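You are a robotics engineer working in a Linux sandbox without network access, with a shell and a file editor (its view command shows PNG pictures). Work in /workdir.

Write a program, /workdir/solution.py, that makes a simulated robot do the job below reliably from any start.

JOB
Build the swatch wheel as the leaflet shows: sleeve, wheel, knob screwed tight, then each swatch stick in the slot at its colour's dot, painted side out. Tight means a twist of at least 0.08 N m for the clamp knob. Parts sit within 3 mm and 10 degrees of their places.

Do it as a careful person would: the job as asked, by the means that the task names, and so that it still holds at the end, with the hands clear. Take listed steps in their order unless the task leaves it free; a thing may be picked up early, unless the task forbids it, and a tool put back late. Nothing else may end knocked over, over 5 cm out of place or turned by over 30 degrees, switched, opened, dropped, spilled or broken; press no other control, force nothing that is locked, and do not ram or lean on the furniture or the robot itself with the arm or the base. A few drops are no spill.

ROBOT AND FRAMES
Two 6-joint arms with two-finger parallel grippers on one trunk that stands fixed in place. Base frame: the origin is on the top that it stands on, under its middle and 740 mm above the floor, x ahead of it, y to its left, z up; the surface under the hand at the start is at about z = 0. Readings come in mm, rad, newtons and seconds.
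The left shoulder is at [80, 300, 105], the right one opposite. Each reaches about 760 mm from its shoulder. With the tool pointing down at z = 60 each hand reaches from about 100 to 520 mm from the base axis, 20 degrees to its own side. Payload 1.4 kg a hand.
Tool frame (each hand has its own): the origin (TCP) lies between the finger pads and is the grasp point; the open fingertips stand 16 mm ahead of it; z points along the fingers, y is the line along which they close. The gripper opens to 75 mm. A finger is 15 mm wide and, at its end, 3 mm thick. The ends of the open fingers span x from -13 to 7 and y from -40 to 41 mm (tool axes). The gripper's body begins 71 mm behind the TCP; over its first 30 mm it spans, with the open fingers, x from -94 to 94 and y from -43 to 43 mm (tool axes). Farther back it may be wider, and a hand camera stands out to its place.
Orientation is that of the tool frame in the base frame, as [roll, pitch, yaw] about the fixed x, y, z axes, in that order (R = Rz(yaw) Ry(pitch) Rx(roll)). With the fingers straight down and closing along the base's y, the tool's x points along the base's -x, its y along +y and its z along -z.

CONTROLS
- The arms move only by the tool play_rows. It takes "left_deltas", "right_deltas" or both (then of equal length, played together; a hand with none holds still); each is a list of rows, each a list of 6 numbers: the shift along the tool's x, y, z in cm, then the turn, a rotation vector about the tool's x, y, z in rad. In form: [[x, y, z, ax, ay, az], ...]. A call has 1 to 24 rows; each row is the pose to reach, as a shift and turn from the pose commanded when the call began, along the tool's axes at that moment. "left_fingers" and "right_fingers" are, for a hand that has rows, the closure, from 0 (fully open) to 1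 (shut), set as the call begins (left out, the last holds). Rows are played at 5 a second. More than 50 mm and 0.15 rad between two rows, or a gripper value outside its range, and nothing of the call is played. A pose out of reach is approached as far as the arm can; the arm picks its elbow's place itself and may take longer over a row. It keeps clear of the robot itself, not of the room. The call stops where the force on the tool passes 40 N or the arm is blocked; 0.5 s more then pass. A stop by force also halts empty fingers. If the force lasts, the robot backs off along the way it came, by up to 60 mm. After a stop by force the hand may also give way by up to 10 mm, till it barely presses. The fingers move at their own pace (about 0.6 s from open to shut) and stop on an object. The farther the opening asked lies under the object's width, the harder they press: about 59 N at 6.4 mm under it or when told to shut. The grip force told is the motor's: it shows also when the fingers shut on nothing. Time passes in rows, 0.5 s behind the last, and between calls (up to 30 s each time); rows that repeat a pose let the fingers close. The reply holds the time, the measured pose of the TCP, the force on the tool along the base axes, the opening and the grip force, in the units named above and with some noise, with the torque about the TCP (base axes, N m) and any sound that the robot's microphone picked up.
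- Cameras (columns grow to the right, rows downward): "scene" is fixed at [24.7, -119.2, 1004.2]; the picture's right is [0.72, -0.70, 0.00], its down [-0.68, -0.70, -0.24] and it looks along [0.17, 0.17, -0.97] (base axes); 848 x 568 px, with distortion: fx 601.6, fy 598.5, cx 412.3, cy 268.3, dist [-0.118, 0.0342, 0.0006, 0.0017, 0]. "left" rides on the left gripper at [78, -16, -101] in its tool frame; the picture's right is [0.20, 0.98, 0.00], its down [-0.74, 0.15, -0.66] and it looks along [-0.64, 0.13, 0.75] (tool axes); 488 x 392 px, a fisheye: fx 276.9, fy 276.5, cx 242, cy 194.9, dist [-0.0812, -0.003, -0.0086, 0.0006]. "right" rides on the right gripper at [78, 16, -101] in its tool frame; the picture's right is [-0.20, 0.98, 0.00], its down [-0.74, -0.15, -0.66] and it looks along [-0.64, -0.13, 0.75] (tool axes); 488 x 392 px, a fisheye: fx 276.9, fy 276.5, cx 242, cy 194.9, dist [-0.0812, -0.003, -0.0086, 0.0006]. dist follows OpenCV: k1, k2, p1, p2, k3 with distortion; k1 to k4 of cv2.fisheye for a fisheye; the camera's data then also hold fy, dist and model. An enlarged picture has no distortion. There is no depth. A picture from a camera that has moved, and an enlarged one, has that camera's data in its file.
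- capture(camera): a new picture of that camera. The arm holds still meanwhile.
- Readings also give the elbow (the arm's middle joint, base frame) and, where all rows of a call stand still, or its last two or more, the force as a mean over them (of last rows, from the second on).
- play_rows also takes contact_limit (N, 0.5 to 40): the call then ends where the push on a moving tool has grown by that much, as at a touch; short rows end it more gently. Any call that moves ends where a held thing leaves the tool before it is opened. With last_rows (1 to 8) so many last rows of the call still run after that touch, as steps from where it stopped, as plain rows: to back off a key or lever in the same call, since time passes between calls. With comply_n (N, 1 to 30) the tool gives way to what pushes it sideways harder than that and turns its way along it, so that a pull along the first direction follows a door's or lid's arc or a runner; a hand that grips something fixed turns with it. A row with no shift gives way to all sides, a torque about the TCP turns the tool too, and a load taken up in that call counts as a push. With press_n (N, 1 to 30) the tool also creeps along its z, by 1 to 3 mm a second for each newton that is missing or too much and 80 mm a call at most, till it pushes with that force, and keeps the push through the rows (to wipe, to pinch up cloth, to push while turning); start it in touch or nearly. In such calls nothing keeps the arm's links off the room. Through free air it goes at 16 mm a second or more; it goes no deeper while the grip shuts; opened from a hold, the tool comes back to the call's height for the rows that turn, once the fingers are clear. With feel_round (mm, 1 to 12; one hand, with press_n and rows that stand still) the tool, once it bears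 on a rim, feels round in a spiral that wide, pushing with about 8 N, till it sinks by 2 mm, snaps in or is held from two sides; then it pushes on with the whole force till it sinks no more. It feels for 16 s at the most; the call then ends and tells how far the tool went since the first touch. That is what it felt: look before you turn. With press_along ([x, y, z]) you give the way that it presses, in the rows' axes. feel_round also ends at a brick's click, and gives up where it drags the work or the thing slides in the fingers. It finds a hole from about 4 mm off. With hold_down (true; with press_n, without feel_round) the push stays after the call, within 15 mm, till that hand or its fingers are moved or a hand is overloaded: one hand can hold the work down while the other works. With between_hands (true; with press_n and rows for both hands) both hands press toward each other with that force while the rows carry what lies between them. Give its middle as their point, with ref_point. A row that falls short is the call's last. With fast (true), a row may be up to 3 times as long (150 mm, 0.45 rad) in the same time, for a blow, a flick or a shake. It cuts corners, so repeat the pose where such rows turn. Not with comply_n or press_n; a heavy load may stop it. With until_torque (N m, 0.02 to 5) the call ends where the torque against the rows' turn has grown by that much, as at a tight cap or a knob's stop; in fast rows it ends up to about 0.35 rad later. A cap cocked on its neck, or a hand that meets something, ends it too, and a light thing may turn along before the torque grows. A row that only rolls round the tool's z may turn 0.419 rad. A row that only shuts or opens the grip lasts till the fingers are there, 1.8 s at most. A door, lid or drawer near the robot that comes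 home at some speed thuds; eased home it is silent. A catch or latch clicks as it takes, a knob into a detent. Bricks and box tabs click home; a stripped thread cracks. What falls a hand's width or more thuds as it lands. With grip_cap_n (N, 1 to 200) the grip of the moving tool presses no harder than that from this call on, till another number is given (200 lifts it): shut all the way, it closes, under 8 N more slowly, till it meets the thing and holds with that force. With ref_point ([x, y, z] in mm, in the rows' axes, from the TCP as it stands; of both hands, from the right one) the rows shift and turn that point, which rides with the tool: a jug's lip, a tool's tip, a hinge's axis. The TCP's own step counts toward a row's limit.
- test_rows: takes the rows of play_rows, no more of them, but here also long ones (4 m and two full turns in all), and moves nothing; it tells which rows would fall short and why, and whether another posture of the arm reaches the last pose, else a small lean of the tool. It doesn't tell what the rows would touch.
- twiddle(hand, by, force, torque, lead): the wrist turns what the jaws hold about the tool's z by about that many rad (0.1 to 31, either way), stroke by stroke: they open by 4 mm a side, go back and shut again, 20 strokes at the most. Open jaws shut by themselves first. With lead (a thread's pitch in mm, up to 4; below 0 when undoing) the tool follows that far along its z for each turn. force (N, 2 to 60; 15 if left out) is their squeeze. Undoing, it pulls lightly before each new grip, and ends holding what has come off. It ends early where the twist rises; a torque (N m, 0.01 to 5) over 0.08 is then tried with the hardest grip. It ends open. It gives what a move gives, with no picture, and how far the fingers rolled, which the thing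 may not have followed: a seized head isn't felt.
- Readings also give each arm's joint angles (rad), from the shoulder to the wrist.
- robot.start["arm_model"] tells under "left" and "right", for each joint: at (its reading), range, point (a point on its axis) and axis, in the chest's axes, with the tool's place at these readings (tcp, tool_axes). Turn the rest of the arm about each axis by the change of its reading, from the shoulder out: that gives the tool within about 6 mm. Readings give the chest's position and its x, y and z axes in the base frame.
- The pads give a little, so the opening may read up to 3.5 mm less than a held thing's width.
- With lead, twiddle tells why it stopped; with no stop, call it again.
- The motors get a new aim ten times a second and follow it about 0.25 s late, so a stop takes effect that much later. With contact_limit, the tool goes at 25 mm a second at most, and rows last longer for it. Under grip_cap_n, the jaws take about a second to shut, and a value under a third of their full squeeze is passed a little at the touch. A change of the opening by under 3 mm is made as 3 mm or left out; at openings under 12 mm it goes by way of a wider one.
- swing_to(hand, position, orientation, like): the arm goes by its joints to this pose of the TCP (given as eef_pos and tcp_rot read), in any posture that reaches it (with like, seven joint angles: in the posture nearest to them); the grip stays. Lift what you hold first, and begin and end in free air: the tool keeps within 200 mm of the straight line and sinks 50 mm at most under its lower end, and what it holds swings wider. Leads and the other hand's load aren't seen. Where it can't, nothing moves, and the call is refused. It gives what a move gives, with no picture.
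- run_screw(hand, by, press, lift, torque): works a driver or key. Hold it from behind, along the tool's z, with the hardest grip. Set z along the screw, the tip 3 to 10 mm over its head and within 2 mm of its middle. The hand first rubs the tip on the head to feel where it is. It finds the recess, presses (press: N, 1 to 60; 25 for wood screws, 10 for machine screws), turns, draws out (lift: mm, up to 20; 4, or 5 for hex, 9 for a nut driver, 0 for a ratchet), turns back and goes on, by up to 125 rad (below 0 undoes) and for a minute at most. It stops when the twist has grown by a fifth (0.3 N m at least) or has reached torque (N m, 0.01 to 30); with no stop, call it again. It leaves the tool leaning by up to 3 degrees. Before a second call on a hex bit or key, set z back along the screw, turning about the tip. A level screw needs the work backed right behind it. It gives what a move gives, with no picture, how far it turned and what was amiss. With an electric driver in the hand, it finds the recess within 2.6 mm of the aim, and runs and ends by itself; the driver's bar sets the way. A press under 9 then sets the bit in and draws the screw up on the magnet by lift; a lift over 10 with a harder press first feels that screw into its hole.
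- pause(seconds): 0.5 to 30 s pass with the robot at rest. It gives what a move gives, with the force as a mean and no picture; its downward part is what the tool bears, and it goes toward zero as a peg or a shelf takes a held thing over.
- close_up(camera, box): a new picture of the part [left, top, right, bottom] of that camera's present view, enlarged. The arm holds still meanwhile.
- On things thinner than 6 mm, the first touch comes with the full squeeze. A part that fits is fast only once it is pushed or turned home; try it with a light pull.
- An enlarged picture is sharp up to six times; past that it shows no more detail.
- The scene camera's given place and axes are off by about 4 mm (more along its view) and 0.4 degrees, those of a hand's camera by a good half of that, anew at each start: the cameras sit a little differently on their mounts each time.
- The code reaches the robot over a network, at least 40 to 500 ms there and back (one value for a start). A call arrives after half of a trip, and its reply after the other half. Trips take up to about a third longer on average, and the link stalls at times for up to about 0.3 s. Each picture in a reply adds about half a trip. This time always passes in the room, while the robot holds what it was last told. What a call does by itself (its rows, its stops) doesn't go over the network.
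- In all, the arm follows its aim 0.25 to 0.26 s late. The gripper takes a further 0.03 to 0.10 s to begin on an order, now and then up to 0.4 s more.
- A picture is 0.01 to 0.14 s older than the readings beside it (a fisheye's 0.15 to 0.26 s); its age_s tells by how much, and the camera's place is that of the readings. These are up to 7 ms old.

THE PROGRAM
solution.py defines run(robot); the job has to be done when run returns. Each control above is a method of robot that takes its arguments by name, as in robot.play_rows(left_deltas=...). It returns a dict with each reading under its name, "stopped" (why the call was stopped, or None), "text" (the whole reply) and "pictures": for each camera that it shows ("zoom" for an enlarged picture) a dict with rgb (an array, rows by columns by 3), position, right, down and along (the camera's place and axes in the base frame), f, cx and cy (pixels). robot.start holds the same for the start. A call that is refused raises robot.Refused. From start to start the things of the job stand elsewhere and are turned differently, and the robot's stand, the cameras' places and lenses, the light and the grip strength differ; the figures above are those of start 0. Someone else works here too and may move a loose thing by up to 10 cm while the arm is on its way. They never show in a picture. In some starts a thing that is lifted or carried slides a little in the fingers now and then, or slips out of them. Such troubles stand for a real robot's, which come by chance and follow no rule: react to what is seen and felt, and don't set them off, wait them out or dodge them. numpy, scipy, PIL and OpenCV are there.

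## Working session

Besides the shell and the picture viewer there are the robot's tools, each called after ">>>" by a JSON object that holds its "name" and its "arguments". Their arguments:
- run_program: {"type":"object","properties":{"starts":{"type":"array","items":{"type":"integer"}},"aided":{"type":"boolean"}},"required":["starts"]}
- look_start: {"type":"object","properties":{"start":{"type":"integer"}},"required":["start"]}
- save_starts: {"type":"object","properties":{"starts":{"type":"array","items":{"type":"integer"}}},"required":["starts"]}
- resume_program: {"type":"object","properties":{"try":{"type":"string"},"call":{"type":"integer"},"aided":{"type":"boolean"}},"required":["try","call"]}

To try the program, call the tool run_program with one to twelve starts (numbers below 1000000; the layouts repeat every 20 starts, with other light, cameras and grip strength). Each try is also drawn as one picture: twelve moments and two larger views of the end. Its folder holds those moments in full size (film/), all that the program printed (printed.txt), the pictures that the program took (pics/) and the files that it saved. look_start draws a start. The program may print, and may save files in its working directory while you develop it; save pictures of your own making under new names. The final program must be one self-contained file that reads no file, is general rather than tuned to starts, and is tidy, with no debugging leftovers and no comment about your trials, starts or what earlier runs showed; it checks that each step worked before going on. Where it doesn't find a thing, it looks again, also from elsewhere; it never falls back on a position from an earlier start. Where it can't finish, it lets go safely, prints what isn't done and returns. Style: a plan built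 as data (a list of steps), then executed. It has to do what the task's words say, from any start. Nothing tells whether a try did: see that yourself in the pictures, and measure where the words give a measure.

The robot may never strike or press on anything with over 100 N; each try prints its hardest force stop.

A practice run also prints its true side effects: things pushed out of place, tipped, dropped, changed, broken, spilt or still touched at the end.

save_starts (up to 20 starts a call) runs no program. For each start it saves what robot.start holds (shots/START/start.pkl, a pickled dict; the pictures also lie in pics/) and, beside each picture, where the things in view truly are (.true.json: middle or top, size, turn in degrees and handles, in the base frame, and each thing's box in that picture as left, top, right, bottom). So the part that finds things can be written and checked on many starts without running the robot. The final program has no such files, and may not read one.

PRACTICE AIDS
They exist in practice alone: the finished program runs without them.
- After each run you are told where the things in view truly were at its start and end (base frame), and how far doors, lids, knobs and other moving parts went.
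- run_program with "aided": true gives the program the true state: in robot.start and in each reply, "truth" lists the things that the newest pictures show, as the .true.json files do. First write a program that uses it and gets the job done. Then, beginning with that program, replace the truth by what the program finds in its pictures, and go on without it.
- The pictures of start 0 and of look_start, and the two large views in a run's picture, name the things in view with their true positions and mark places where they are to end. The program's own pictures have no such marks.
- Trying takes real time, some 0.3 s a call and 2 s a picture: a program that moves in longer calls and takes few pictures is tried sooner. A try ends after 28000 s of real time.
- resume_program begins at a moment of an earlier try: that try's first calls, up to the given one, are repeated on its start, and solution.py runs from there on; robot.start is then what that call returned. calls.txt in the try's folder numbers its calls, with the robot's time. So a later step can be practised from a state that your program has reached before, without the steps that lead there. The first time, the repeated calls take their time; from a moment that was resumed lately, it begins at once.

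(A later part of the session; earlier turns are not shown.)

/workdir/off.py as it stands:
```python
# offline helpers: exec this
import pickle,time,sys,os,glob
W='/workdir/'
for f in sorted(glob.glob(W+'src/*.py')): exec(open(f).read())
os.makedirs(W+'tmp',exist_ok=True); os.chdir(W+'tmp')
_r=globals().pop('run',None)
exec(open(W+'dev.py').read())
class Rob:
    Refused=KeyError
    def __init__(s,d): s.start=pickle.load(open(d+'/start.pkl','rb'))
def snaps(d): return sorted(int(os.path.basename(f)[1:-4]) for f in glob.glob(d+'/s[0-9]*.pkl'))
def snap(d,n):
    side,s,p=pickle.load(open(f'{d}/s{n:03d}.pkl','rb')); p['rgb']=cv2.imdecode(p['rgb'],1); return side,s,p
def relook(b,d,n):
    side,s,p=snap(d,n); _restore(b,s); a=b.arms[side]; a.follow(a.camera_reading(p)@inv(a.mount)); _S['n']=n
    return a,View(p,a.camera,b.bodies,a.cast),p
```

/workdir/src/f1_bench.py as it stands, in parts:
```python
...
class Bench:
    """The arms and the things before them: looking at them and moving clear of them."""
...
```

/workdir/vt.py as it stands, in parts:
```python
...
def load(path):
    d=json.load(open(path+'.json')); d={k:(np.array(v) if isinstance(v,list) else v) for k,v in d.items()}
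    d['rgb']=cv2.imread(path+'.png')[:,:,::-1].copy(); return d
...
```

View /workdir/start0/pics/000_scene.png

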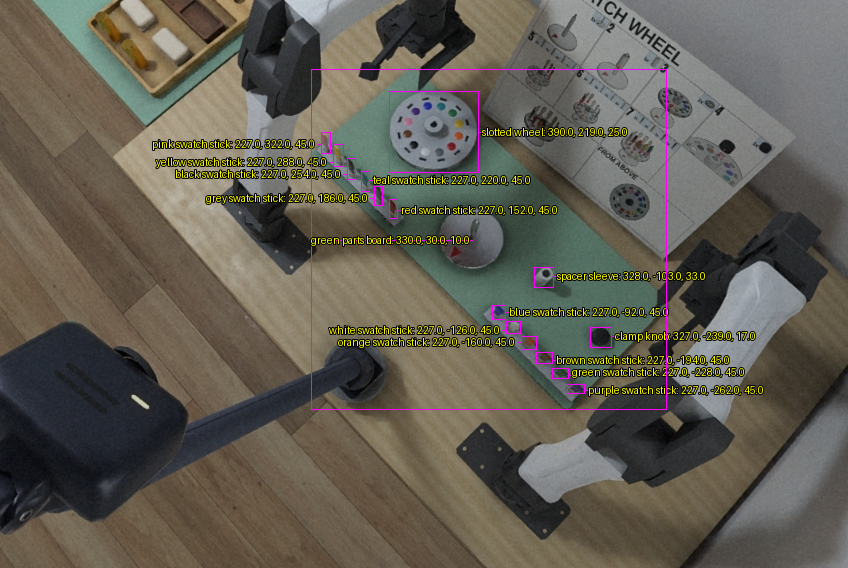

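```bash
cd /workdir && rm -f .gitignore; mkdir -p bak && cp -r src bak/src_013; for s in 0 1 2 3 4 6 7 9; do echo "## $s"; grep -E 'aimed|nodded|down |seated|BLOCKED|=====|released' runs/013_start$s/log.txt | awk '/===== knob/{exit} {print}' | cut -c5- | tr '\n' ' ' | sed 's/=====/\n==/g; s/BLOCKED/B\n   /g' | cut -c1-330 | head -9; echo; done
```

```text
## 0

== sleeve aimed [-0.2 0.1 100.6 0.9 -0.6 0.3] nodded [-0.0 0.5 90.3 -0.6 -0.4 0.3] down 74.0 [-0.5 0.1 73.9 -0.3 -0.0 0.4] down 46.0 [0.3 0.9 46.5 0.0 -0.1 0.3] down -2 [0.7 1.8 1.4 0.4 -0.1 0.3] seated [0.6 2.1 0.8 1.4 -0.5 0.3] released [0.2 1.4 0.9 0.9 -0.6 -0.0] 
== wheel aimed [-0.2 0.2 49.8 -0.5 -0.4 0.4] nodded [0.4 -0.3 44.5 0.1 0.2 0.4] seated [0.2 0.2 45.1 0.2 0.3 0.8] B
    aimed [-0.0 0.3 50.8 0.1 0.0 0.1] nodded [0.4 -0.0 44.0 0.9 0.8 0.1] seated [0.1 -0.1 44.9 0.7 0.6 0.4] B
    aimed [0.2 -0.0 50.3 -0.1 0.3 0.9] nodded [0.1 0.2 44.2 0.6 1.0 0.9] seated [-0.7 0.5 44.7 0.5 1.0 1.1] B
    aimed [-0.3 0.2 50.9 -0.2 -0.2 -0.5] nodded [-0.3 0.4 43.3 0.7 0.7 -0.5] down 24.0 [-0.6 0.3 22.0 0.2 0.6 -0.1] down -2 [0.4 -0.1 1.5 -0.4 -0.1 -0.2] seated [0.1 0.1 1.7 -0.4 -0.4 0.0] released [0.6 0.2 1.9 0.3 -0.5 0.3] 

## 1

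== sleeve aimed [-0.3 -0.1 100.0 0.2 -0.6 0.6] nodded [0.1 -0.1 90.5 -0.4 0.7 0.5] down 74.0 [-0.5 1.3 77.1 -0.1 -0.0 0.2] down 46.0 [0.3 0.8 47.6 0.1 0.2 -0.0] down -2 [0.7 1.4 0.7 -0.2 -0.2 0.1] seated [-0.2 0.5 1.8 -0.3 0.1 0.2] released [0.0 -0.9 1.0 -2.6 -0.3 0.0] 
== wheel aimed [-0.3 0.1 51.0 -0.4 -0.4 -0.3] nodded [-0.3 -0.7 38.7 1.1 0.9 -0.4] down 24.0 [0.9 -1.7 33.0 -0.7 -0.6 -0.3] seated [1.6 -2.1 33.7 -0.8 0.4 -0.3] B
    aimed [0.2 -0.6 50.9 0.3 -0.8 0.4] nodded [-0.1 -0.2 38.8 2.0 0.7 0.4] down 24.0 [-0.7 0.9 24.6 0.0 0.1 0.1] down -2 [-1.0 -0.2 2.1 0.2 0.2 -0.2] seated [-0.5 -0.6 2.5 0.4 0.1 -0.3] released [-0.6 0.3 2.3 0.1 -0.2 -0.1] 

## 2

== sleeve aimed [0.0 -0.2 99.6 1.0 -1.1 0.5] nodded [0.2 -0.0 90.2 -0.1 -0.3 0.5] down 74.0 [-0.0 -0.1 73.5 -0.0 -0.1 0.0] down 46.0 [0.1 0.7 46.3 0.2 -0.0 -0.1] down -2 [0.2 0.8 2.1 0.0 -0.1 0.3] seated [-0.2 -0.5 2.2 -0.5 -0.1 0.6] released [1.1 -1.8 1.9 -2.7 -1.9 0.0] 
== wheel aimed [-0.5 0.4 50.0 -0.4 -0.8 -0.3] nodded [-0.2 0.2 41.4 0.7 0.1 -0.3] down 24.0 [0.4 1.7 24.5 0.1 -0.0 0.2] down -2 [0.6 0.9 1.1 -0.0 -0.1 0.2] seated [-0.7 -1.7 2.5 0.4 -0.2 0.4] B
    aimed [-0.6 0.8 49.0 -1.1 0.9 0.7] nodded [-0.4 0.6 41.4 -0.2 1.7 0.7] down 24.0 [-0.8 0.4 23.7 0.3 -0.2 -0.4] down -2 [-0.2 0.6 1.1 0.1 -0.2 -0.2] seated [-0.6 -0.2 2.0 0.0 -0.2 0.0] released [-0.6 0.2 2.0 0.1 -0.3 0.3] 

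## 3

== sleeve aimed [-0.3 0.1 99.3 0.1 -0.3 0.2] nodded [0.8 0.5 92.6 -0.3 0.4 0.2] down 74.0 [0.8 0.2 74.5 -0.1 -0.0 0.1] down 46.0 [-0.1 0.6 48.5 0.1 -0.5 -0.0] down -2 [0.3 -0.1 0.7 -0.0 -0.3 -0.0] seated [0.1 0.2 2.1 -0.3 0.5 0.2] released [-0.1 -1.0 1.2 -2.5 -0.1 0.0] 
== wheel aimed [-0.3 0.5 50.7 0.0 -0.4 -0.7] nodded [0.2 0.1 42.1 1.1 0.6 -0.5] down 24.0 [0.7 -0.4 32.6 -0.9 -0.7 -0.2] seated [-0.0 -2.3 34.5 -0.3 -0.7 -0.4] B
    aimed [-0.3 0.1 50.5 -0.7 0.4 1.3] nodded [0.1 -0.0 42.0 0.4 1.3 1.3] down 24.0 [-0.2 1.9 22.3 0.4 0.2 0.2] down -2 [-0.0 1.6 1.1 0.1 -0.1 0.2] seated [-1.0 -0.9 2.2 0.7 -0.6 0.3] released [-0.4 0.0 2.2 0.5 -0.1 0.2] 

## 4

== sleeve aimed [-0.3 -0.5 100.4 0.4 -0.5 0.8] nodded [0.1 0.2 91.2 -0.8 -0.1 0.7] down 74.0 [0.7 1.4 80.4 0.6 -0.3 -0.0] seated [-0.1 1.0 81.4 0.2 0.0 -0.1] B
    aimed [0.1 -0.2 99.4 0.2 0.3 -0.7] nodded [0.4 0.2 89.3 -1.2 0.8 -0.7] down 74.0 [0.2 1.6 80.8 0.5 -0.2 0.0] seated [-0.0 0.8 81.4 0.2 -0.2 0.2] B
    aimed [-0.2 -0.4 99.3 0.1 0.2 -0.4] nodded [-0.0 -0.2 91.4 -1.1 0.6 -0.4] down 74.0 [-0.2 0.3 75.0 -0.3 0.1 -0.0] down 46.0 [-0.2 0.3 46.2 -0.2 0.1 0.0] down -2 [0.5 1.6 1.5 -0.1 -0.1 -0.1] seated [0.0 0.3 2.2 -0.1 -0.5 -0.2] released [1.5 -0.7 1.5 -2.1 -2.4 -0.0] 
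== wheel aimed [-0.2 -0.1 49.6 -0.6 -0.5 -1.1] nodded [0.0 -0.2 42.4 0.3 0.4 -1.1] down 24.0 [-0.9 -0.0 25.3 0.3 -0.2 -0.6] down -2 [-0.7 0.4 1.5 0.2 0.1 -0.4] seated [-1.2 -0.6 2.8 0.4 0.1 -0.1] B
    aimed [-0.1 0.1 49.6 -0.1 -0.5 -0.6] nodded [-0.3 0.5 40.6 1.0 0.5 -0.6] down 24.0 [-0.7 0.3 23.2 0.1 0.2 0.1] down -2 [-0.7 0.9 1.6 0.1 0.2 -0.1] seated [-1.4 -0.9 2.1 0.1 0.2 -0.3] released [-0.5 -0.1 1.7 0.3 -0.8 -0.3] 

## 6

== sleeve aimed [0.1 -0.2 100.0 0.4 -0.7 0.1] nodded [0.4 0.1 89.6 -1.0 -0.2 0.1] down 74.0 [1.5 2.0 82.5 0.5 -0.2 -0.2] seated [1.7 2.0 83.9 0.4 -0.3 -0.3] B
    aimed [0.2 0.1 100.2 0.2 0.5 0.3] nodded [0.5 0.6 89.2 -1.3 1.0 0.2] down 74.0 [1.5 2.5 83.5 1.3 -0.6 -0.2] seated [2.0 3.1 84.8 1.5 -0.8 -0.4] B
    aimed [-0.3 -0.7 100.1 0.5 0.4 -0.7] nodded [0.1 0.1 95.4 -0.1 0.6 -0.7] seated [0.5 0.1 95.9 0.0 0.5 -0.5] B
    aimed [-0.4 -0.5 100.2 -0.2 -0.4 0.5] nodded [-0.1 0.0 94.4 -1.0 -0.2 0.5] seated [-0.4 0.0 94.9 -0.9 -0.2 0.5] B
    aimed [-0.4 -0.3 100.2 0.5 -0.5 0.5] nodded [-0.2 -0.1 93.4 -0.2 -0.3 0.5] down 74.0 [0.8 0.3 74.8 0.2 -0.2 0.2] down 46.0 [1.2 1.1 57.4 1.1 -0.5 -0.0] seated [0.8 0.9 59.9 3.8 -3.5 -0.1] B
    aimed [-0.1 -0.4 99.5 0.2 0.8 0.5] nodded [0.2 -0.1 90.9 -1.0 1.3 0.5] down 74.0 [0.7 0.9 79.4 0.2 -0.3 -0.1] down 46.0 [0.7 0.2 49.1 0.1 -0.2 -0.1] down -2 [0.6 0.4 1.5 0.2 -0.2 0.0] seated [-3.1 -4.0 5.2 -13.9 7.3 -0.1] B
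    aimed [4.7 7.8 109.8 3.3 -2.3 -0.0] nodded [9.2 16.6 102.1 3.5 -2.6 -0.5] seated [16.4 20.0 109.0 2.5 -8.3 -0.8] B
    aimed [-0.2 -1.0 98.8 0.4 0.4 -0.2] nodded [-0.2 -1.0 94.8 -0.1 0.6 -0.2] seated [1.0 -3.5 95.0 0.1 -2.2 -0.0] B

## 7

== sleeve aimed [-0.3 -0.2 100.5 0.7 -1.1 -0.7] nodded [0.2 0.1 92.7 -0.1 -0.2 -0.7] down 74.0 [2.7 3.1 83.2 0.7 -0.6 -0.1] seated [3.1 3.0 84.6 0.5 -0.7 0.2] B
    aimed [0.1 0.1 98.6 -0.3 0.2 0.1] nodded [0.6 0.4 90.8 -1.0 1.1 0.1] down 74.0 [2.6 3.2 83.6 0.8 -0.9 -0.1] seated [3.0 3.0 84.5 0.1 -1.0 -0.2] B
    aimed [-0.3 -0.0 100.3 -0.2 -0.1 0.6] nodded [0.2 0.2 88.5 -1.4 1.2 0.6] down 74.0 [0.3 0.1 71.2 -0.4 0.5 0.2] down 46.0 [-0.0 0.7 47.3 -0.1 -0.0 -0.0] down -2 [1.2 0.8 0.6 -0.0 0.1 -0.0] seated [0.5 0.1 1.9 -0.1 0.2 0.0] released [1.1 -1.3 1.5 -2.5 -1.0 0.0] 
== wheel aimed [0.2 -0.3 50.4 -0.1 -0.6 -0.7] nodded [0.7 -1.0 42.1 0.9 0.3 -0.7] down 24.0 [0.3 1.2 27.5 -0.2 -0.3 -0.2] down -2 [0.2 0.6 1.6 -0.2 -0.2 -0.1] seated [0.3 0.7 2.1 -0.1 -0.2 -0.0] released [0.0 0.1 2.2 0.2 -0.3 0.1] 

## 9

== sleeve aimed [0.0 -0.0 98.3 0.6 -0.0 0.7] nodded [0.0 -0.7 89.2 -0.9 0.5 0.7] down 74.0 [0.7 0.7 81.8 0.4 -0.3 0.1] seated [0.9 1.6 82.6 0.9 -0.3 0.2] B
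    aimed [-0.1 -0.1 99.1 -0.2 0.2 0.1] nodded [0.2 0.4 91.1 -1.3 0.6 0.1] down 74.0 [0.5 1.6 82.4 0.7 -0.3 -0.0] seated [0.2 2.0 83.0 0.7 -0.3 0.0] B
    aimed [0.1 -0.2 100.0 0.2 0.4 -0.3] nodded [0.3 -0.1 93.5 -0.7 0.7 -0.3] seated [0.6 0.0 94.3 -0.7 0.6 -0.5] B
    aimed [-0.1 -0.5 99.8 -0.4 -0.6 0.4] nodded [0.4 0.4 93.9 -1.1 -0.3 0.4] seated [-0.2 1.1 94.8 -0.9 -0.4 0.5] B
    aimed [-0.2 -0.5 99.0 0.1 -0.3 0.3] nodded [-0.0 -0.5 92.2 -0.8 0.0 0.3] down 74.0 [0.3 -0.2 73.8 -0.4 0.1 -0.0] down 46.0 [-0.6 -0.0 48.9 0.2 0.0 -0.0] down -2 [-0.3 0.2 1.2 0.3 -0.3 -0.1] seated [-0.1 0.4 1.8 0.5 -0.6 0.0] released [1.2 -0.8 1.4 -1.9 -2.0 0.0] 
== wheel aimed [-0.3 0.4 50.3 -0.4 -0.7 0.2] nodded [0.2 -0.5 42.7 0.5 0.0 0.2] down 24.0 [0.8 0.7 24.7 -0.1 -0.0 -0.2] down -2 [0.4 -0.2 0.9 -0.3 -0.1 0.1] seated [8.8 3.9 1.6 -0.1 -0.3 1.0] released [0.6 0.3 2.1 0.3 -0.3 0.5] 
```

```bash
cd /workdir && cat > tmp/q1.py <<'E'
exec(open('/workdir/off.py').read())
b=Bench(Rob(W+'runs/013_start0'))
for s,a in b.arms.items():
    c=a.chain; print(s,'flange',c.flange[:3,3],'len',c.lengths,'off',c.offset,'root',c.root[:3,3]); print(np.degrees(c.limits).T)
E
python3 tmp/q1.py; for s in 0 1 2 3 4 9; do echo "## $s"; awk '/===== knob/{f=1} /===== pink/{exit} f' runs/013_start$s/log.txt | grep -E 'PLAN seat foot|aimed|nodded|seated|BLOCKED|REFUSED|released' | cut -c5-110 | uniq | head -12; done; for s in 0 1 2 3 4 7 9; do grep -E '^ *[0-9]+ (board|foot|rack|sleeve|wheel|knob) ' runs/013_start$s/log.txt | cut -c5- | tr '\n' ' '; echo; done
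```

```text
left flange [ 44.03  -0.   166.28] len [264.06 252.24  74.  ] off 20.000999975001257 root [ 59.9 299.9 105.1]
[[-173.    -88.    -11.75  -74.25  -88.   -118.  ]
 [ 148.    118.    161.25  101.75   88.    118.  ]]
right flange [ 44.     0.01 166.3 ] len [264.02 252.21  73.93] off 20.000999975001257 root [  59.9 -300.1  105.1]
[[-148.    -88.    -11.75  -74.24  -88.   -118.  ]
 [ 173.    118.    161.25  101.76   88.    118.  ]]
## 0
seated [-0.5 -0.7 0.8 0.5 -0.6 -0.0]
released [-0.8 -1.2 0.1 -0.1 -0.0 -0.0]
PLAN seat foot [299.1 29.6 110.3 -0.2 0.2 0.2] q [-54.0 15.0 73.0 93.0 2.0 110.0] 0.0s
aimed [0.1 0.4 10.4 -0.2 -0.6 0.4]
nodded [0.5 0.4 6.0 0.1 0.0 0.4]
seated [-0.4 0.4 6.4 -0.2 0.0 0.7]
BLOCKED
aimed [0.0 -0.2 11.1 -0.6 -0.1 0.6]
nodded [0.1 -0.2 5.5 -0.2 0.8 0.6]
seated [-0.4 0.4 6.2 -0.2 0.6 0.7]
BLOCKED
aimed [-0.2 0.1 10.7 0.0 -0.5 -1.3]
## 1
seated [0.6 -1.1 -0.9 0.7 -1.2 -0.2]
released [0.1 -1.5 -0.2 0.3 -0.0 -0.0]
PLAN seat foot [290.8 19.8 110.5 -0.0 0.1 -1.3] q [-42.0 16.0 72.0 93.0 1.0 -111.0] 0.0s
aimed [-0.1 0.0 11.4 0.2 0.3 -0.8]
nodded [-0.4 0.4 5.7 -0.7 -0.0 -0.7]
seated [-0.9 1.2 6.6 -0.5 0.2 -0.6]
BLOCKED
aimed [-0.1 -0.0 11.0 0.3 0.1 -0.5]
nodded [-0.3 0.4 5.6 -0.5 -0.2 -0.4]
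seated [-1.2 0.6 6.7 -0.4 -0.1 -0.5]
BLOCKED
aimed [-0.0 -0.0 11.0 0.1 -0.2 -0.3]
## 2
seated [-2.4 -2.3 -0.6 -0.3 -0.9 0.1]
released [-1.6 -1.8 -0.1 -0.4 -0.1 -0.0]
PLAN seat foot [296.7 28.3 110.4 -0.2 0.1 0.1] q [-56.0 15.0 72.0 91.0 -2.0 109.0] 0.0s
aimed [0.3 -0.1 10.0 0.0 -0.5 0.5]
nodded [0.6 -0.3 5.3 0.6 0.1 0.6]
seated [0.6 -0.2 6.2 0.9 -0.2 0.7]
BLOCKED
aimed [-0.2 0.2 11.3 0.2 0.1 -0.6]
nodded [-0.1 0.2 5.2 0.9 0.8 -0.5]
seated [-0.2 0.2 5.5 0.9 0.9 -0.6]
BLOCKED
aimed [-0.0 -0.0 9.9 0.2 0.2 0.6]
## 3
PLAN seat foot [290.3 27.6 110.5 -0.1 0.2 -0.7] q [50.0 25.0 58.0 94.0 -0.0 109.0] 0.0s
aimed [0.0 0.1 10.5 0.9 0.1 0.1]
nodded [-0.1 0.6 4.5 0.0 -0.5 0.0]
seated [-0.5 0.7 5.6 0.3 -0.2 0.2]
BLOCKED
aimed [0.3 0.1 10.3 -0.3 -0.1 1.2]
nodded [0.4 0.1 4.0 -1.2 -0.7 1.2]
seated [-0.4 -0.5 1.8 0.2 -0.2 0.4]
released [0.2 0.1 5.5 -1.7 1.4 -0.0]
## 4
PLAN seat foot [294.3 30.2 110.3 -0.2 0.2 -0.0] q [60.0 24.0 59.0 95.0 -0.0 -116.0] 0.0s
aimed [0.0 0.1 10.5 -1.0 -0.1 0.6]
nodded [0.1 0.3 9.4 -0.7 -0.2 0.6]
seated [1.2 0.9 9.6 -0.9 -0.8 0.6]
BLOCKED
aimed [0.1 0.0 14.0 -0.7 0.2 0.3]
nodded [0.0 0.0 13.4 -0.6 0.2 0.3]
seated [0.4 0.6 13.5 -0.8 0.1 0.6]
BLOCKED
aimed [-0.1 -0.3 16.3 -1.5 0.4 0.5]
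nodded [-0.0 -0.5 16.7 -1.5 0.4 0.8]
seated [-0.5 -0.4 17.4 -1.6 0.6 1.0]
## 9
seated [-0.2 2.6 1.4 0.8 -1.1 0.4]
released [-0.4 1.7 0.4 -0.4 -0.5 -0.0]
seated [1.2 2.2 1.5 1.1 -1.7 0.6]
released [-0.2 1.7 0.4 -0.1 -0.4 0.0]
PLAN seat foot [291.8 26.5 110.7 -0.2 0.2 0.2] q [-44.0 14.0 73.0 88.0 1.0 -103.0] 0.0s
aimed [-0.7 0.9 9.6 0.2 -0.4 -0.2]
nodded [-0.3 0.3 1.8 1.3 0.2 -0.2]
seated [-0.2 0.3 2.6 0.2 -0.1 -0.0]
BLOCKED
aimed [-0.4 -0.2 10.8 -0.8 -0.7 -0.0]
nodded [-0.3 -0.5 4.6 0.1 -0.2 -0.0]
seated [-0.1 -0.6 5.8 -0.3 -0.3 -0.0]
board [333.6 29.3 8.2 -0.0 0.0 0.2] foot [299.3 29.3 7.3 -0.2 0.1 -0.0] rack [229.3 235.8 9.3 0.0 0.0 -179.6] rack [231.0 -178.3 10.2 0.1 0.0 -179.9] sleeve [300.1 30.5 22.2 0.7 -0.6 -30.0] wheel [299.3 29.6 73.1 -0.1 -0.0 -0.4] knob [298.1 27.6 107.3 1.9 0.9 -165.0] 
board [325.3 18.9 8.2 -0.0 0.0 -1.5] foot [290.9 20.2 7.4 -0.1 0.2 -1.4] rack [227.0 228.8 8.8 0.0 0.0 178.6] rack [216.6 -185.1 10.2 0.1 0.1 178.4] sleeve [291.3 19.4 22.5 -2.5 -0.2 28.6] wheel [290.8 20.7 73.4 -0.1 -0.2 -1.0] knob [291.0 20.6 107.2 0.1 -1.9 -151.4] 
board [330.9 27.9 8.3 -0.0 0.0 0.0] foot [296.5 28.1 7.4 -0.2 0.1 0.0] rack [227.0 235.4 9.5 0.1 0.0 -179.9] rack [227.6 -179.6 9.8 0.0 0.0 -180.0] sleeve [297.7 26.3 23.3 -2.9 -1.8 0.1] wheel [296.3 28.9 73.1 -0.0 -0.1 2.5] knob [297.2 30.2 110.4 -0.6 -0.4 -15.0] 
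board [325.1 27.1 8.2 -0.0 -0.0 -0.6] foot [290.3 27.7 7.4 -0.0 0.2 -0.8] rack [223.8 235.4 8.1 -0.0 0.1 179.5] rack [219.2 -178.7 9.9 0.1 0.1 179.3] sleeve [290.7 26.8 22.6 -2.4 -0.0 29.2] wheel [290.3 27.9 73.1 -0.1 -0.1 -1.4] knob [290.9 27.7 110.8 -1.9 1.4 -75.9] 
board [328.0 29.6 8.2 -0.0 0.0 0.1] foot [293.9 29.5 7.3 -0.3 0.2 0.1] rack [224.0 237.0 8.7 0.1 -0.0 -179.7] rack [224.5 -178.0 10.0 -0.2 -0.0 -179.8] sleeve [295.2 28.5 22.8 -2.3 -2.3 -14.9] wheel [294.0 29.7 72.8 -0.1 -0.1 -0.4] knob [239.6 -18.1 186.7 6.8 -1.2 -11.3] 
board [333.0 26.5 8.2 0.0 0.0 -0.6] foot [298.3 26.6 7.4 -0.3 0.1 -1.1] rack [231.4 234.6 10.0 -0.1 0.0 179.4] rack [228.4 -179.6 9.2 0.0 -0.0 179.4] sleeve [299.7 25.6 23.0 -2.7 -0.8 13.9] wheel [298.5 27.0 73.6 -0.0 -0.1 -1.1] knob [361.1 -209.1 8.0 0.0 -0.0 -0.0] 
board [333.7 39.4 7.7 -0.0 0.0 0.6] foot [291.2 26.2 7.8 -0.2 0.1 0.2] rack [229.1 244.0 5.5 -0.0 0.0 -179.1] rack [234.0 -166.7 8.7 -0.2 0.0 -179.2] sleeve [292.2 25.0 23.3 -2.0 -1.9 -14.8] wheel [290.8 26.4 73.8 -0.7 0.3 0.1] knob [289.6 25.5 107.9 -1.6 0.6 0.2] 
```

```bash
cd /workdir && python3 -c "
import json
d=json.load(open('shots/0/pics/000_scene.true.json'))
for t in (d if isinstance(d,list) else d.get('things',d)): print(str(t)[:260])
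" | grep -v 'swatch stick' ; ls shots | head -30; cat runs/013_start0/printed.txt | cut -c1-300 | head -30
```

```text
{'name': 'spacer sleeve', 'centre': [328.0, -103.0, 33.0], 'size': [20.0, 20.0, 50.0], 'yaw': 95.0, 'tilt': 0, 'foot_top_z': [8.0, 58.0], 'box': [534, 267, 553, 287]}
{'name': 'slotted wheel', 'centre': [390.0, 219.0, 25.0], 'size': [152.0, 152.0, 33.0], 'yaw': -2.0, 'tilt': 0, 'foot_top_z': [8.0, 41.0], 'box': [389, 91, 478, 172]}
{'name': 'clamp knob', 'centre': [327.0, -239.0, 17.0], 'size': [28.0, 28.0, 18.0], 'yaw': 43.0, 'tilt': 0, 'foot_top_z': [8.0, 26.0], 'box': [590, 327, 611, 347]}
{'name': 'green parts board', 'centre': [330.0, 30.0, 10.0], 'size': [630.0, 260.0, 20.0], 'yaw': -90.0, 'tilt': 0, 'foot_top_z': [0.0, 20.0], 'box': [311, 69, 666, 409]}
0
1
10
11
12
13
14
15
16
17
18
19
2
3
4
5
6
7
8
9
```

```bash
cd /workdir && for s in 0 1 3 9; do echo "## $s"; awk '/===== pink/{f=1} f' runs/013_start$s/log.txt | grep -E 'aimed|nodded|down |seated|BLOCKED|=====|released|PLAN seat|SETBACK|UNSEEN' | cut -c5- | sed 's/PLAN seat \([a-z]*\) .* q \(\[[^]]*\]\).*/@\1 \2/; s/\.0 / /g' | tr '\n' ' ' | sed 's/=====/\n==/g; s/BLOCKED/B\n   /g; s/@/\n  @/g' | cut -c1-290 | head -22; echo; done; head -5 runs/013_start0/calls.txt | cut -c1-200
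```

```text
## 0

== pink 
  @wheel [-38 19 65 83 8 21.0] aimed [-0.5 0.5 14.5 -0.8 0.5 1.0] nodded [-0.5 0.5 10.6 -0.2 0.8 1.0] seated [-0.2 0.6 10.2 -0.5 0.8 1.3] B
    aimed [0.1 -0.5 14.4 -0.8 0.4 -0.8] nodded [-0.2 0.7 5.3 0.7 1 -0.9] down -2 [0.5 0.6 -0.8 0.3 0.4 -0.1] seated [0 0.7 0 0.2 0.2 0.3] released [-0.6 0.4 -0 0.4 0.5 3.4] 
== purple 
  @wheel [43 33 45 89 -18 -41.0] aimed [-0.3 -0 14.9 0.2 -0.6 1.3] nodded [-0.4 -0.1 12 -0.1 -0.3 1.3] seated [-0.4 -0.4 12.7 0 -0.5 1.0] B
    aimed [-0 -0.2 15.5 -0.3 0.2 -0.0] nodded [0.2 0.1 7.6 -0.9 0.8 -0.0] down -2 [0.7 1.1 -0.2 0.1 0 0.1] seated [0 -0.1 -0.1 0.3 -1 -0.1] released [-0.2 -0.5 1.2 -0.8 3.5 -1.6] 
== blue 
  @wheel [-60 18 67 78 -24 -56.0] aimed [0.2 0.2 14.1 -0.4 0.2 0.3] nodded [-0.7 -0.1 4 -1.1 1.5 0.2] down -2 [-0.7 0.1 -0.1 0 -0.1 -0.1] seated [-0.6 -0.3 -0 -0.3 -0.1 0.4] released [-0.5 -0.1 0.1 0.2 -2 0.6] 
  @wheel [41 15 74 65 -11 -13.0] aimed [-0.5 -0.6 11.9 -0.1 0.2 0.8] nodded [-0.5 -0.6 7.4 -0.7 0.4 0.8] down -2 [-0.3 0.4 1.7 0.5 -0.1 -0.1] seated [0.2 -0.4 1.4 -0.2 -0.6 0.1] released [-0.2 -0.2 -0.3 0.2 0.2 1.3] 
== teal 
  @wheel [-60 18 67 78 -25 -56.0] aimed [0.3 0.5 15.6 0.8 0 -0.8] nodded [-0.1 0.5 6.4 0.1 1.2 -0.8] down -2 [-0.5 0.3 -1.1 0.1 0.6 -0.3] seated [-0.8 -0.5 -3.3 -0.3 0.8 -1.0] released [-0.5 -0.5 0.4 0 -2.5 -1.6] 
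  @wheel [46 7 84 63 7 18.0] aimed [-0 0.3 15.1 0.7 0.1 0.3] nodded [0 0.2 3.7 -1 -0.4 0.2] down -2 [-0.6 0.9 -1.1 -0.1 -0 -0.1] seated [-0.2 1 -0.5 0.2 -0.2 -1.3] released [0.3 0.9 0.1 -0.1 -0.3 0.9] 
== grey 
  @wheel [-46 2 84 88 26 73.0] aimed [-0.3 0.4 14.4 0.2 0.9 -1.1] nodded [-0.4 0.4 6 -0.2 -0.6 -1.1] down -2 [0.1 -0.4 -1 -0.1 -0.1 -0.0] seated [0.1 -0.7 -0.9 -0.8 -0.5 0.1] released [-0.4 -0.7 0.7 -1.5 2.6 -3.6] 

## 1

== pink 
  @wheel [-40 20 63 83 5 24.0] aimed [-0.1 0 14.7 -0.3 -0.3 0.2] nodded [-0.1 0.6 5.9 1 0.1 0.2] down -2 [0.2 -0.5 0.2 -0.3 -0.3 0.0] seated [0.3 -0.2 0.2 -0.5 -0.2 -0.0] released [0 -0.3 -0.6 -0.2 -3.8 4.3] 
== purple 
  @wheel [45 31 47 86 -18 -41.0] aimed [0.3 0.5 15.9 -0.1 -0.7 1.1] nodded [0.2 0.3 7.7 -0.9 0.1 1.1] down -2 [0.1 0.2 -1.1 0.2 -0 0.3] seated [-0.4 0.4 -0.8 0.5 -0.7 -0.3] released [3.7 2.6 -0.3 -1.8 3.5 2.8] 
== blue 
  @rack [4 -21 119 85 6 95.0] aimed [2.1 0.5 15.9 0.1 -1.1 -1.2] nodded [-0.5 -0.1 5.8 -0.2 2.2 -1.3] down -2 [1 0.2 -0.3 0.1 -0.3 0.1] seated [-0.4 -0.3 0.7 0 -0.3 0.0] released [-0.1 -0.1 -0 0.4 0.6 2.9] 
  @wheel [44 21 64 74 -7 -14.0] aimed [0 -0.1 14.4 0.5 -0.1 -0.6] nodded [-0 -0.4 5.8 -0.7 0.2 -0.6] down -2 [-0.1 0.2 -1.6 -0 0.1 0.0] seated [-0 0.7 -0.4 0.4 -0.7 0.3] released [0.5 0.5 0.4 1.5 0.7 1.6] 
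== teal 
  @wheel [-61 20 64 79 -28 -51.0] aimed [0.1 -0 14.7 0.4 0 -0.1] nodded [0 0 9 0 0.7 -0.0] seated [0.3 -1.3 10 0.2 0.2 -0.1] B
    aimed [0.3 -0.3 14.8 -0.7 -0 0.6] nodded [-0.8 -0.7 3.7 -1.5 1.3 0.7] down -2 [-0.5 0.1 -1.5 0.1 0.1 0.1] seated [-0.8 -0 -0.6 0.1 -0.1 -0.1] released [-0.2 0.3 0.7 1.2 -0.2 1.0] 
  @wheel [47 6 84 61 8 15.0] aimed [-0.2 0.6 15.9 0.6 0.3 0.2] nodded [0.2 0.1 5.1 -1 -0.2 0.2] down -2 [0.1 0.9 0.3 0.3 -0.1 -0.3] seated [-0.4 1.4 0.7 0.3 0.1 -0.7] released [0.4 0.8 0.1 -0.5 -0.7 -0.5] 
== grey 
  @wheel [-48 3 83 87 22 76.0] aimed [0.1 0 15.3 0.2 0.8 0.1] nodded [0.6 -0.2 6 -0.4 -0.9 0.1] down -2 [0.3 -0.1 -1.5 -0.1 -0.3 0.1] seated [-0.4 -0.2 -0.5 -0 -0.5 -0.1] released [-0.6 -0.6 0.2 -0.5 0.6 -2.7] 

## 3

== pink 
  @wheel [-40 17 66 81 6 20.0] aimed [0.2 -0.3 14.9 -0 0.3 1.1] nodded [0.3 -0.1 7.3 1.1 0.8 1.2] down -2 [-0.2 -1.3 -0.5 -0.5 -0.1 0.0] seated [-0.3 -1.5 -1.4 -0.3 -0.1 1.2] released [0.3 -0.6 -0.5 -0.2 -1.7 3.1] 
== purple 
  @wheel [49 36 38 91 -11 -40.0] aimed [0.2 0.5 18.9 0.2 -1.3 1.0] nodded [-0.4 0.1 6.4 -1.1 -0.1 1.0] down -2 [0.6 -0.4 -1.5 -0.1 0.1 -0.2] seated [-0.1 -0.7 -0.3 0.2 -0.8 0.4] released [3.7 2.5 0.7 -2.7 4.3 2.1] 
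== blue 
  @rack [6 -25 121 83 7 96.0] aimed [2.2 0.2 14.5 0.3 -1.7 0.9] nodded [-3 -0.4 5.5 -0.1 2 0.8] down -2 [-1 -0.2 -0.2 -0.4 0.2 0.2] seated [0.2 -0.2 0.6 -0.2 0.1 0.1] released [0.1 0.1 -0.2 0.8 0.7 2.1] 
  @wheel [46 17 67 69 -6 -12.0] aimed [-0 0.5 15.4 1.1 -0.1 0.1] nodded [-0.1 0.2 7.5 -0 0.2 0.1] down -2 [-0.6 0.3 -0.4 -0.2 -0.2 -0.2] seated [-0.5 -1 0.5 -1.1 0.1 0.6] released [-0.7 -0.7 0.3 0.4 0.5 -1.0] 
== teal 
  @wheel [-61 18 67 77 -27 -58.0] aimed [0.1 -0.4 16 -0.1 -0.2 -0.2] nodded [-0.3 -0.3 7.7 -0.7 0.9 -0.3] down -2 [-0.2 0.4 -0.9 -0.1 -0 0.1] seated [-0.4 1.1 -0.2 0.4 -0.2 -0.1] released [-0.6 0.8 0.4 0.2 -3.7 0.2] 
  @wheel [50 3 87 56 10 19.0] aimed [0.1 -0 15.2 0.6 0.5 -1.1] nodded [0.3 -0.3 6.6 -0.7 0 -1.1] down -2 [-0.1 -0.2 -1.2 -0.1 0.2 -0.2] seated [-0.5 -1.3 -0.3 -1.1 0.4 0.3] released [-0.2 -0.8 0.8 -1.3 0.1 -2.0] 
== grey 
  @wheel [-48 2 84 86 22 69.0] aimed [0 0.6 14.9 0.4 0.6 -1.4] nodded [0.4 0.3 6.7 -0.1 -1 -1.4] down -2 [-0.3 0.3 -0.1 -0.2 0.1 -0.2] seated [-0.1 0.5 0.8 -0 0.4 -0.8] released [0 -0.1 0.4 -1.3 1.6 -3.0] 

## 9

== pink 
  @wheel [-42 23 58 87 2 19.0] aimed [0 -0.2 15.7 -1.1 -0.3 0.2] nodded [0 0.1 8.1 0.1 0.1 0.2] down -2 [-0.1 -0.8 8.7 -1.2 -0.4 -0.1] seated [0.4 -0.2 11.3 -0.9 -1.5 -1.0] B
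    aimed [0.2 -0.5 15.9 -0.5 0.5 -0.6] nodded [0.2 -0.2 9.4 0.6 0.9 -0.6] seated [0.1 -0.9 10.6 0.6 0.1 -1.0] B
    aimed [0.1 -0.4 16.2 -0.2 0.6 -0.4] nodded [0.1 -0.3 9.5 0.8 1.1 -0.4] seated [-0.9 -1.3 10.1 0.8 0.6 -0.4] B
    aimed [0.1 -0.2 14.3 0.4 0.9 0.2] nodded [0.2 -0.4 9.2 1 1.1 0.2] seated [0.3 -1.7 9.7 0.4 0.6 0.4] B
    SETBACK the pink does not go in 
  @wheel [-40 18 66 85 6 22.0] aimed [-0.1 -0.6 14.7 -0.3 0.2 0.8] nodded [-0 -0.6 7.7 0.6 0.5 0.8] down -2 [-0.9 -1.5 9.2 -1.7 -0.3 0.1] seated [-0.6 -1 10.1 -1.5 -1.2 1.0] B
    aimed [-0.1 -0 15.8 -0.3 0.5 0.3] nodded [0.3 -0.8 8.7 0.6 0.9 0.3] seated [0 -1.1 10.3 0.7 0.3 0.7] B
    aimed [0.3 -0.2 15.6 -0.7 0.7 0.1] nodded [0.2 0.4 8.2 0.5 1.2 0.1] down -2 [0.3 -0.7 8.7 -1.3 -0.1 0.2] seated [0.8 0.1 10.2 -0.8 -0.8 1.0] B
    aimed [-0.1 -0.1 14.7 -0.3 0.6 -1.5] nodded [-0 -0 8.3 0.6 1 -1.5] down -2 [0.6 -1.4 9 -1.2 -0.3 0.4] seated [1.4 -1.1 10.8 -1.1 -1 1.2] B
    SETBACK the pink does not go in 
  @wheel [-40 16 69 82 6 24.0] aimed [-0.2 -0.2 15.1 -0.7 0.1 -0.3] nodded [-0.2 0.1 7.5 0.3 0.5 -0.3] down -2 [0.1 -0.7 8.1 -1.3 -0.3 0.2] seated [0.2 -0.1 10.3 -1.1 -1.1 0.5] B
    aimed [-0.3 -0.4 15.8 -0.7 0.2 -0.3] nodded [0.1 -1 9 0 0.5 -0.2] seated [0.1 -1.7 10.1 0.2 -0.1 -0.2] B
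    aimed [0.1 -0.6 14.8 -0.3 0.1 -0.4] nodded [0.1 -0.4 9.7 0.4 0.4 -0.4] seated [-0.2 -0.6 10.2 0.6 0 -0.3] B
    aimed [0.4 -0.2 14.6 -0.6 0 -0.6] nodded [0.6 -0.6 9.6 0 0.3 -0.5] seated [1.1 -0.7 10.4 0.4 -0.2 -0.7] B
    SETBACK the pink does not go in 
  @wheel [-40 16 68 83 6 24.0] aimed [0.4 -0 14.7 -0.3 -0.1 0.5] nodded [0.2 0.8 9 0.5 0.2 0.5] seated [0.2 0.2 10.3 0.5 -0.1 0.3] B
    aimed [-0.1 0.1 14.7 -0.1 0.2 0.1] nodded [-0 0.2 8.7 0.8 0.5 0.1] seated [-0 -0.4 9.7 1 0.1 0.0] B
    aimed [0.3 -0.1 14.4 0 0.3 0.2] nodded [0.8 -0.9 8.6 0.7 0.6 0.2] seated [1.5 -1.3 10.1 0.6 0 0.5] B
    aimed [0 0.3 14.9 -0.1 0.3 -0.8] nodded [0 0.6 9.3 0.7 0.6 -0.8] seated [0.3 0.5 11.5 1.1 0.1 -0.9] B
    SETBACK the pink does not go in 

1 1.2 s swing_to
2 3.7 s play_rows
3 4.7 s swing_to
4 7.3 s play_rows
5 7.5 s capture
```

```bash
cd /workdir && grep -E 'STEM' runs/013_start*/log.txt | cut -c10-200 | sed 's/log.txt: *[0-9]* STEM//' ; awk '/===== pink/{f=1} f' runs/013_start9/log.txt | cut -c1-130 | head -60; grep -E 'search|FAIL' runs/013_start9/log.txt | head -20 | cut -c1-150
```

```text
start0/  [49.4 1.6 -2.2] [50.2 6.7 -2.0] [47.5 3.1 -18.1] [39.9 1.2 -2.3] [44.8 -9.1 4.3] [44.9 1.0 -1.3] [42.2 13.2 -8.5]
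start0/  [49.5 1.9 -2.4] [43.6 -1.1 13.7] [52.8 0.9 -1.1] [45.3 10.6 -16.0] [42.5 6.5 -8.6] [41.1 -7.1 -3.0] [42.4 5.6 4.8]
start1/  [48.6 1.7 -2.2] [49.3 7.0 -2.0] [46.3 3.2 -19.5] [38.4 1.4 -2.5] [43.9 -10.4 5.3] [43.4 0.8 -0.9] [40.4 15.7 -9.2]
start1/  [47.8 1.9 -2.2] [41.6 -1.5 13.8] [50.6 0.8 -0.9] [43.1 10.4 -15.8] [40.7 6.5 -8.4] [40.4 -8.1 -2.2] [40.9 5.8 5.7]
start2/  [48.9 1.6 -2.3] [49.9 6.7 -1.9] [47.0 3.0 -18.3] [39.5 1.3 -2.3] [43.9 -8.8 4.0] [44.0 1.0 -1.3] [41.5 13.7 -8.6]
start2/  [48.1 2.0 -2.7] [41.4 -1.1 14.2] [51.1 1.1 -1.4] [43.1 11.1 -16.9] [39.7 6.8 -9.0] [39.2 -7.7 -3.1] [40.6 6.2 5.0]
start3/  [49.0 1.7 -2.3] [50.0 6.9 -2.0] [47.0 3.2 -19.1] [39.6 1.3 -2.4] [43.3 -7.4 2.9] [44.0 1.1 -1.3] [41.5 13.2 -8.4]
start3/  [47.7 2.0 -2.5] [41.3 -1.2 13.4] [50.0 1.1 -1.6] [43.1 10.6 -15.3] [40.2 6.3 -8.0] [39.3 -7.1 -2.7] [40.5 5.3 4.2]
start4/  [48.9 1.6 -2.1] [49.8 6.6 -1.9] [47.1 3.1 -18.2] [39.6 1.0 -1.8] [44.1 -9.2 4.4] [44.1 0.9 -1.2] [41.6 13.2 -8.4]
start4/  [48.1 2.0 -2.5] [41.3 -1.2 14.4] [50.9 1.1 -1.2] [43.0 11.1 -17.4] [40.0 6.8 -9.3] [39.0 -7.6 -3.3] [40.5 6.0 5.2]
start6/  [49.3 1.7 -2.0] [50.0 6.8 -2.0] [47.0 3.2 -17.6] [39.4 0.9 -1.8] [44.5 -9.5 4.8] [44.5 0.8 -0.8] [42.0 13.6 -8.2]
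start6/  [47.6 1.9 -2.3] [41.2 -1.3 14.0] [50.4 1.1 -1.1] [43.0 10.7 -15.7] [39.6 6.4 -8.1] [38.9 -7.7 -2.4] [40.4 5.9 5.7]
start7/  [48.3 1.7 -2.2] [49.2 7.0 -1.9] [46.2 3.3 -19.3] [38.5 1.1 -2.0] [42.6 -8.3 3.6] [43.1 0.9 -1.3] [40.5 13.4 -8.2]
start7/  [48.5 1.9 -2.5] [41.9 -1.4 14.0] [51.4 1.1 -1.2] [44.1 10.8 -16.4] [41.0 6.4 -8.4] [40.0 -7.2 -3.0] [41.9 5.8 4.9]
start9/  [46.9 -2.6 0.0] [50.3 2.9 -1.5] [49.6 -1.3 -2.6] [46.9 -1.7 0.6] [46.5 -1.5 0.5] [44.7 -2.5 -0.2] [45.1 -2.6 -0.1]
start9/  [49.3 -2.5 -0.3] [45.9 -1.9 4.2] [47.4 -2.2 -0.5] [49.6 -2.5 -0.4] [50.0 -2.7 -0.4] [49.5 -2.6 -0.4] [50.3 2.1 -4.0]
232 ===== pink
232 PLAN grip pink left open 22 q [-17.0 -22.0 119.0 81.0 -8.0 -106.0] tilt 8 0.0s
233 l swing 0 [289.2 29.0 162.2 178.9 2.1 18.2] w 56.0 F [-1.0 0.9 -1.0] 
234 l play_ 24 [219.7 192.3 165.3 175.9 1.3 -168.8] w 22.1 F [2.4 -3.2 2.3] 
235 l play_ 11 [229.1 223.4 104.5 179.8 7.3 -91.2] w 22.1 F [1.9 -1.1 1.0] 
236 l PIC [131, 0, 356, 224]
236    FAIL rack n131 s0.38 x12 [2.6 -0.2 0.5 0.1 -0.2 -0.6]
236    ok rack n155 s0.91 x26 [10.7 0.9 -2.7 1.3 -0.4 0.1]
236    ok pink n104 s0.72 x5 [0.8 -0.2 -0.6 -0.6 -3.7 0.6]
237 l play_ 8 [229.5 226.7 68.2 176.2 8.0 -90.0] w 22.1 F [0.8 -0.9 1.5] 
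238 l play_ 2 [233.4 227.3 68.2 177.3 8.2 -89.2] w 22.1 F [-0.5 -0.4 -0.6] 
239 l PIC [126, 0, 375, 249]
239    ok rack n95 s0.43 x3 [-1.3 -0.3 0.1 0.0 -0.0 -0.0]
239    ok pink n104 s0.48 x16 [1.3 0.5 0.8 0.3 0.2 0.8]
240 l play_ 4 [229.9 227.8 67.5 176.7 8.4 -89.4] w 2.0 F [-0.6 0.3 -0.3] 
241 l play_ 5 [227.3 228.2 100.3 176.6 8.1 -89.4] w 2.0 F [0.5 -0.6 -1.8] 
241 PLAN seat wheel [345.0 57.6 76.6 -0.4 0.1 30.2] q [-42.0 23.0 58.0 87.0 2.0 19.0] 0.0s
242 l play_ 23 [348.3 65.3 169.0 179.6 7.6 121.3] w 1.7 F [-3.9 3.4 -2.9] 
243 r play_ 14 [250.7 -19.9 178.4 -178.5 58.3 -89.7] w 74.8 F [0.8 0.3 1.2] 
244 l PIC [47, 0, 272, 224]
244    ok wheel n294 s0.97 x4 [0.5 1.4 0.2 -0.1 -0.0 -0.3]
244    FAIL rack n32 s0.11 x0 [-0.1 0.3 -0.1 0.0 0.0 0.0]
244    FAIL rack n81 s0.26 x1 [0.4 -0.1 0.3 0.1 -0.0 -0.1]
244    ok pink n80 s0.60 x5 [1.5 4.0 1.1 4.1 -1.2 3.1]
245 r PIC [49, 0, 294, 245]
245    ok wheel n312 s0.90 x1 [-0.1 -0.2 -0.6 0.1 0.1 -0.2]
245    ok foot n62 s0.82 x1 [0.1 0.5 0.1 0.0 0.0 -0.1]
245    FAIL pink n81 s0.83 x43 [-0.8 7.0 4.3 -2.6 -0.2 0.9]
245    ok pink n107 s0.88 x19 [-0.8 -25.3 5.2 -2.9 -0.2 -1.1]
245 hover [8.6 -18.1 34.1 1.6 -1.9 3.3]
246 l play_ 6 [334.1 78.6 149.0 -178.5 9.8 118.4] w 1.7 F [2.3 -2.8 1.7] 
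247 l PIC [42, 4, 284, 246]
247    ok wheel n269 s0.98 x7 [0.2 1.8 0.9 -0.2 0.0 -0.3]
247    FAIL rack n36 s0.11 x1 [0.1 0.7 0.2 0.0 0.0 0.0]
247    FAIL rack n64 s0.20 x4 [-1.3 0.5 -0.9 -0.1 0.1 0.2]
247    ok pink n28 s0.95 x3 [1.7 0.7 -0.5 0.3 -0.7 1.3]
248 r PIC [48, 0, 293, 245]
248    ok wheel n310 s0.90 x1 [0.0 -0.1 0.3 -0.1 -0.0 -0.1]
248    ok foot n62 s0.83 x3 [0.1 0.5 0.0 -0.0 0.1 -0.1]
248    ok pink n106 s0.86 x2 [-0.4 0.1 0.2 -0.5 -0.1 -1.4]
249 l play_ 2 [333.0 77.8 151.1 -178.2 10.3 119.3] w 1.7 F [2.4 -2.5 0.5] 
250 l play_ 2 [332.2 77.1 150.5 -177.8 10.4 119.3] w 1.7 F [0.3 0.3 0.7] 
251 l play_ 2 [332.5 77.3 150.5 -177.9 10.4 118.9] w 1.7 F [-0.6 1.5 0.3] 
251 aimed [0.0 -0.2 15.7 -1.1 -0.3 0.2]
252 l play_ 4 [333.3 76.7 143.4 -177.4 9.3 118.9] w 1.7 F [0.4 0.6 2.3] 
252 nodded [0.0 0.1 8.1 0.1 0.1 0.2]
253 l play_ 3 [332.6 76.8 143.4 -178.0 10.6 118.6] w 1.7 F [2.1 -1.5 6.5] 
253 down -2 [-0.1 -0.8 8.7 -1.2 -0.4 -0.1]
254 l PIC [44, 3, 286, 245]
254    ok wheel n270 s0.98 x16 [-0.7 -0.2 0.1 -1.1 1.0 -0.3]
254    FAIL rack n35 s0.12 x1 [-0.5 0.7 -0.5 0.1 0.1 -0.0]
254    FAIL rack n62 s0.24 x6 [2.1 -0.6 0.5 0.0 -0.2 -0.5]
254    ok pink n16 s1.00 x0 [-0.0 0.0 0.0 0.0 0.0 -0.2]
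255 r PIC [48, 0, 293, 245]
255    ok wheel n310 s0.74 x36 [0.2 0.2 0.7 -0.7 0.7 -0.2]
255    ok foot n63 s0.79 x7 [0.4 0.7 0.0 -0.1 0.1 -0.1]
255    ok pink n104 s0.82 x4 [-0.4 0.2 2.0 -0.1 0.0 -0.9]
255 seated [0.4 -0.2 11.3 -0.9 -1.5 -1.0]
255 BLOCKED
256 l play_ 2 [332.5 76.5 149.4 -177.2 9.3 119.7] w 1.7 F [-2.5 0.8 -1.5] 
  5       search board 124620 score 0.33 [366.0 28.0 8.0 0.0 0.0 0.0] 1.9s
  5       search wheel 109548 score 0.44 [381.0 229.0 8.0 0.0 0.0 20.0] 3.5s
  5       search wheel 120 score 0.28 [380.0 230.5 8.1 -0.0 -0.0 20.1] 0.0s
  5    FAIL wheel n326 s0.90 x47 [-10.5 3.5 12.0 -0.5 -1.3 -0.1]
  7    FAIL rack n60 s0.33 x7 [7.4 1.4 2.2 -0.3 -0.6 0.5]
  7    FAIL rack n60 s0.29 x6 [8.0 2.6 1.7 0.0 -0.8 1.0]
  7    FAIL rack n35 s0.38 x0 [-1.0 0.8 1.2 0.1 -0.0 0.2]
  7       search foot 98280 score 0.33 [300.0 22.0 8.0 0.0 0.0 0.0] 0.8s
  7       search foot 120 score 0.28 [296.8 23.1 8.0 0.0 -0.0 1.5] 0.0s
 10    FAIL board n95 s0.33 x2 [0.9 0.3 -0.6 -0.0 -0.0 -0.2]
 10       search wheel 101340 score 0.28 [374.0 236.0 8.0 0.0 0.0 20.0] 1.8s
 10       search wheel 120 score 0.23 [370.7 235.4 8.1 0.0 -0.0 19.0] 0.0s
 12    FAIL rack n27 s0.04 x0 [-0.2 0.8 -0.1 0.0 0.0 0.0]
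 12       search sleeve 12951 score 0.53 [369.0 -182.0 8.0 0.0 0.0 0.0] 0.2s
 12       search knob 12871 score 0.64 [321.0 -233.0 8.0 0.0 0.0 0.0] 0.2s
 15    FAIL rack n134 s0.30 x11 [-2.5 0.9 0.3 0.0 -0.2 -0.1]
 15    FAIL board n116 s0.42 x11 [-0.3 -2.5 -1.7 -0.4 0.1 -0.1]
 29    FAIL rack n155 s0.29 x1 [-0.1 0.4 -0.0 -0.0 -0.0 -0.2]
 29    FAIL sleeve n40 s0.93 x43 [-4.1 -4.5 4.1 1.4 -0.9 0.2]
 32    FAIL rack n155 s0.28 x12 [-1.2 0.4 0.9 0.1 -0.0 1.0]
```

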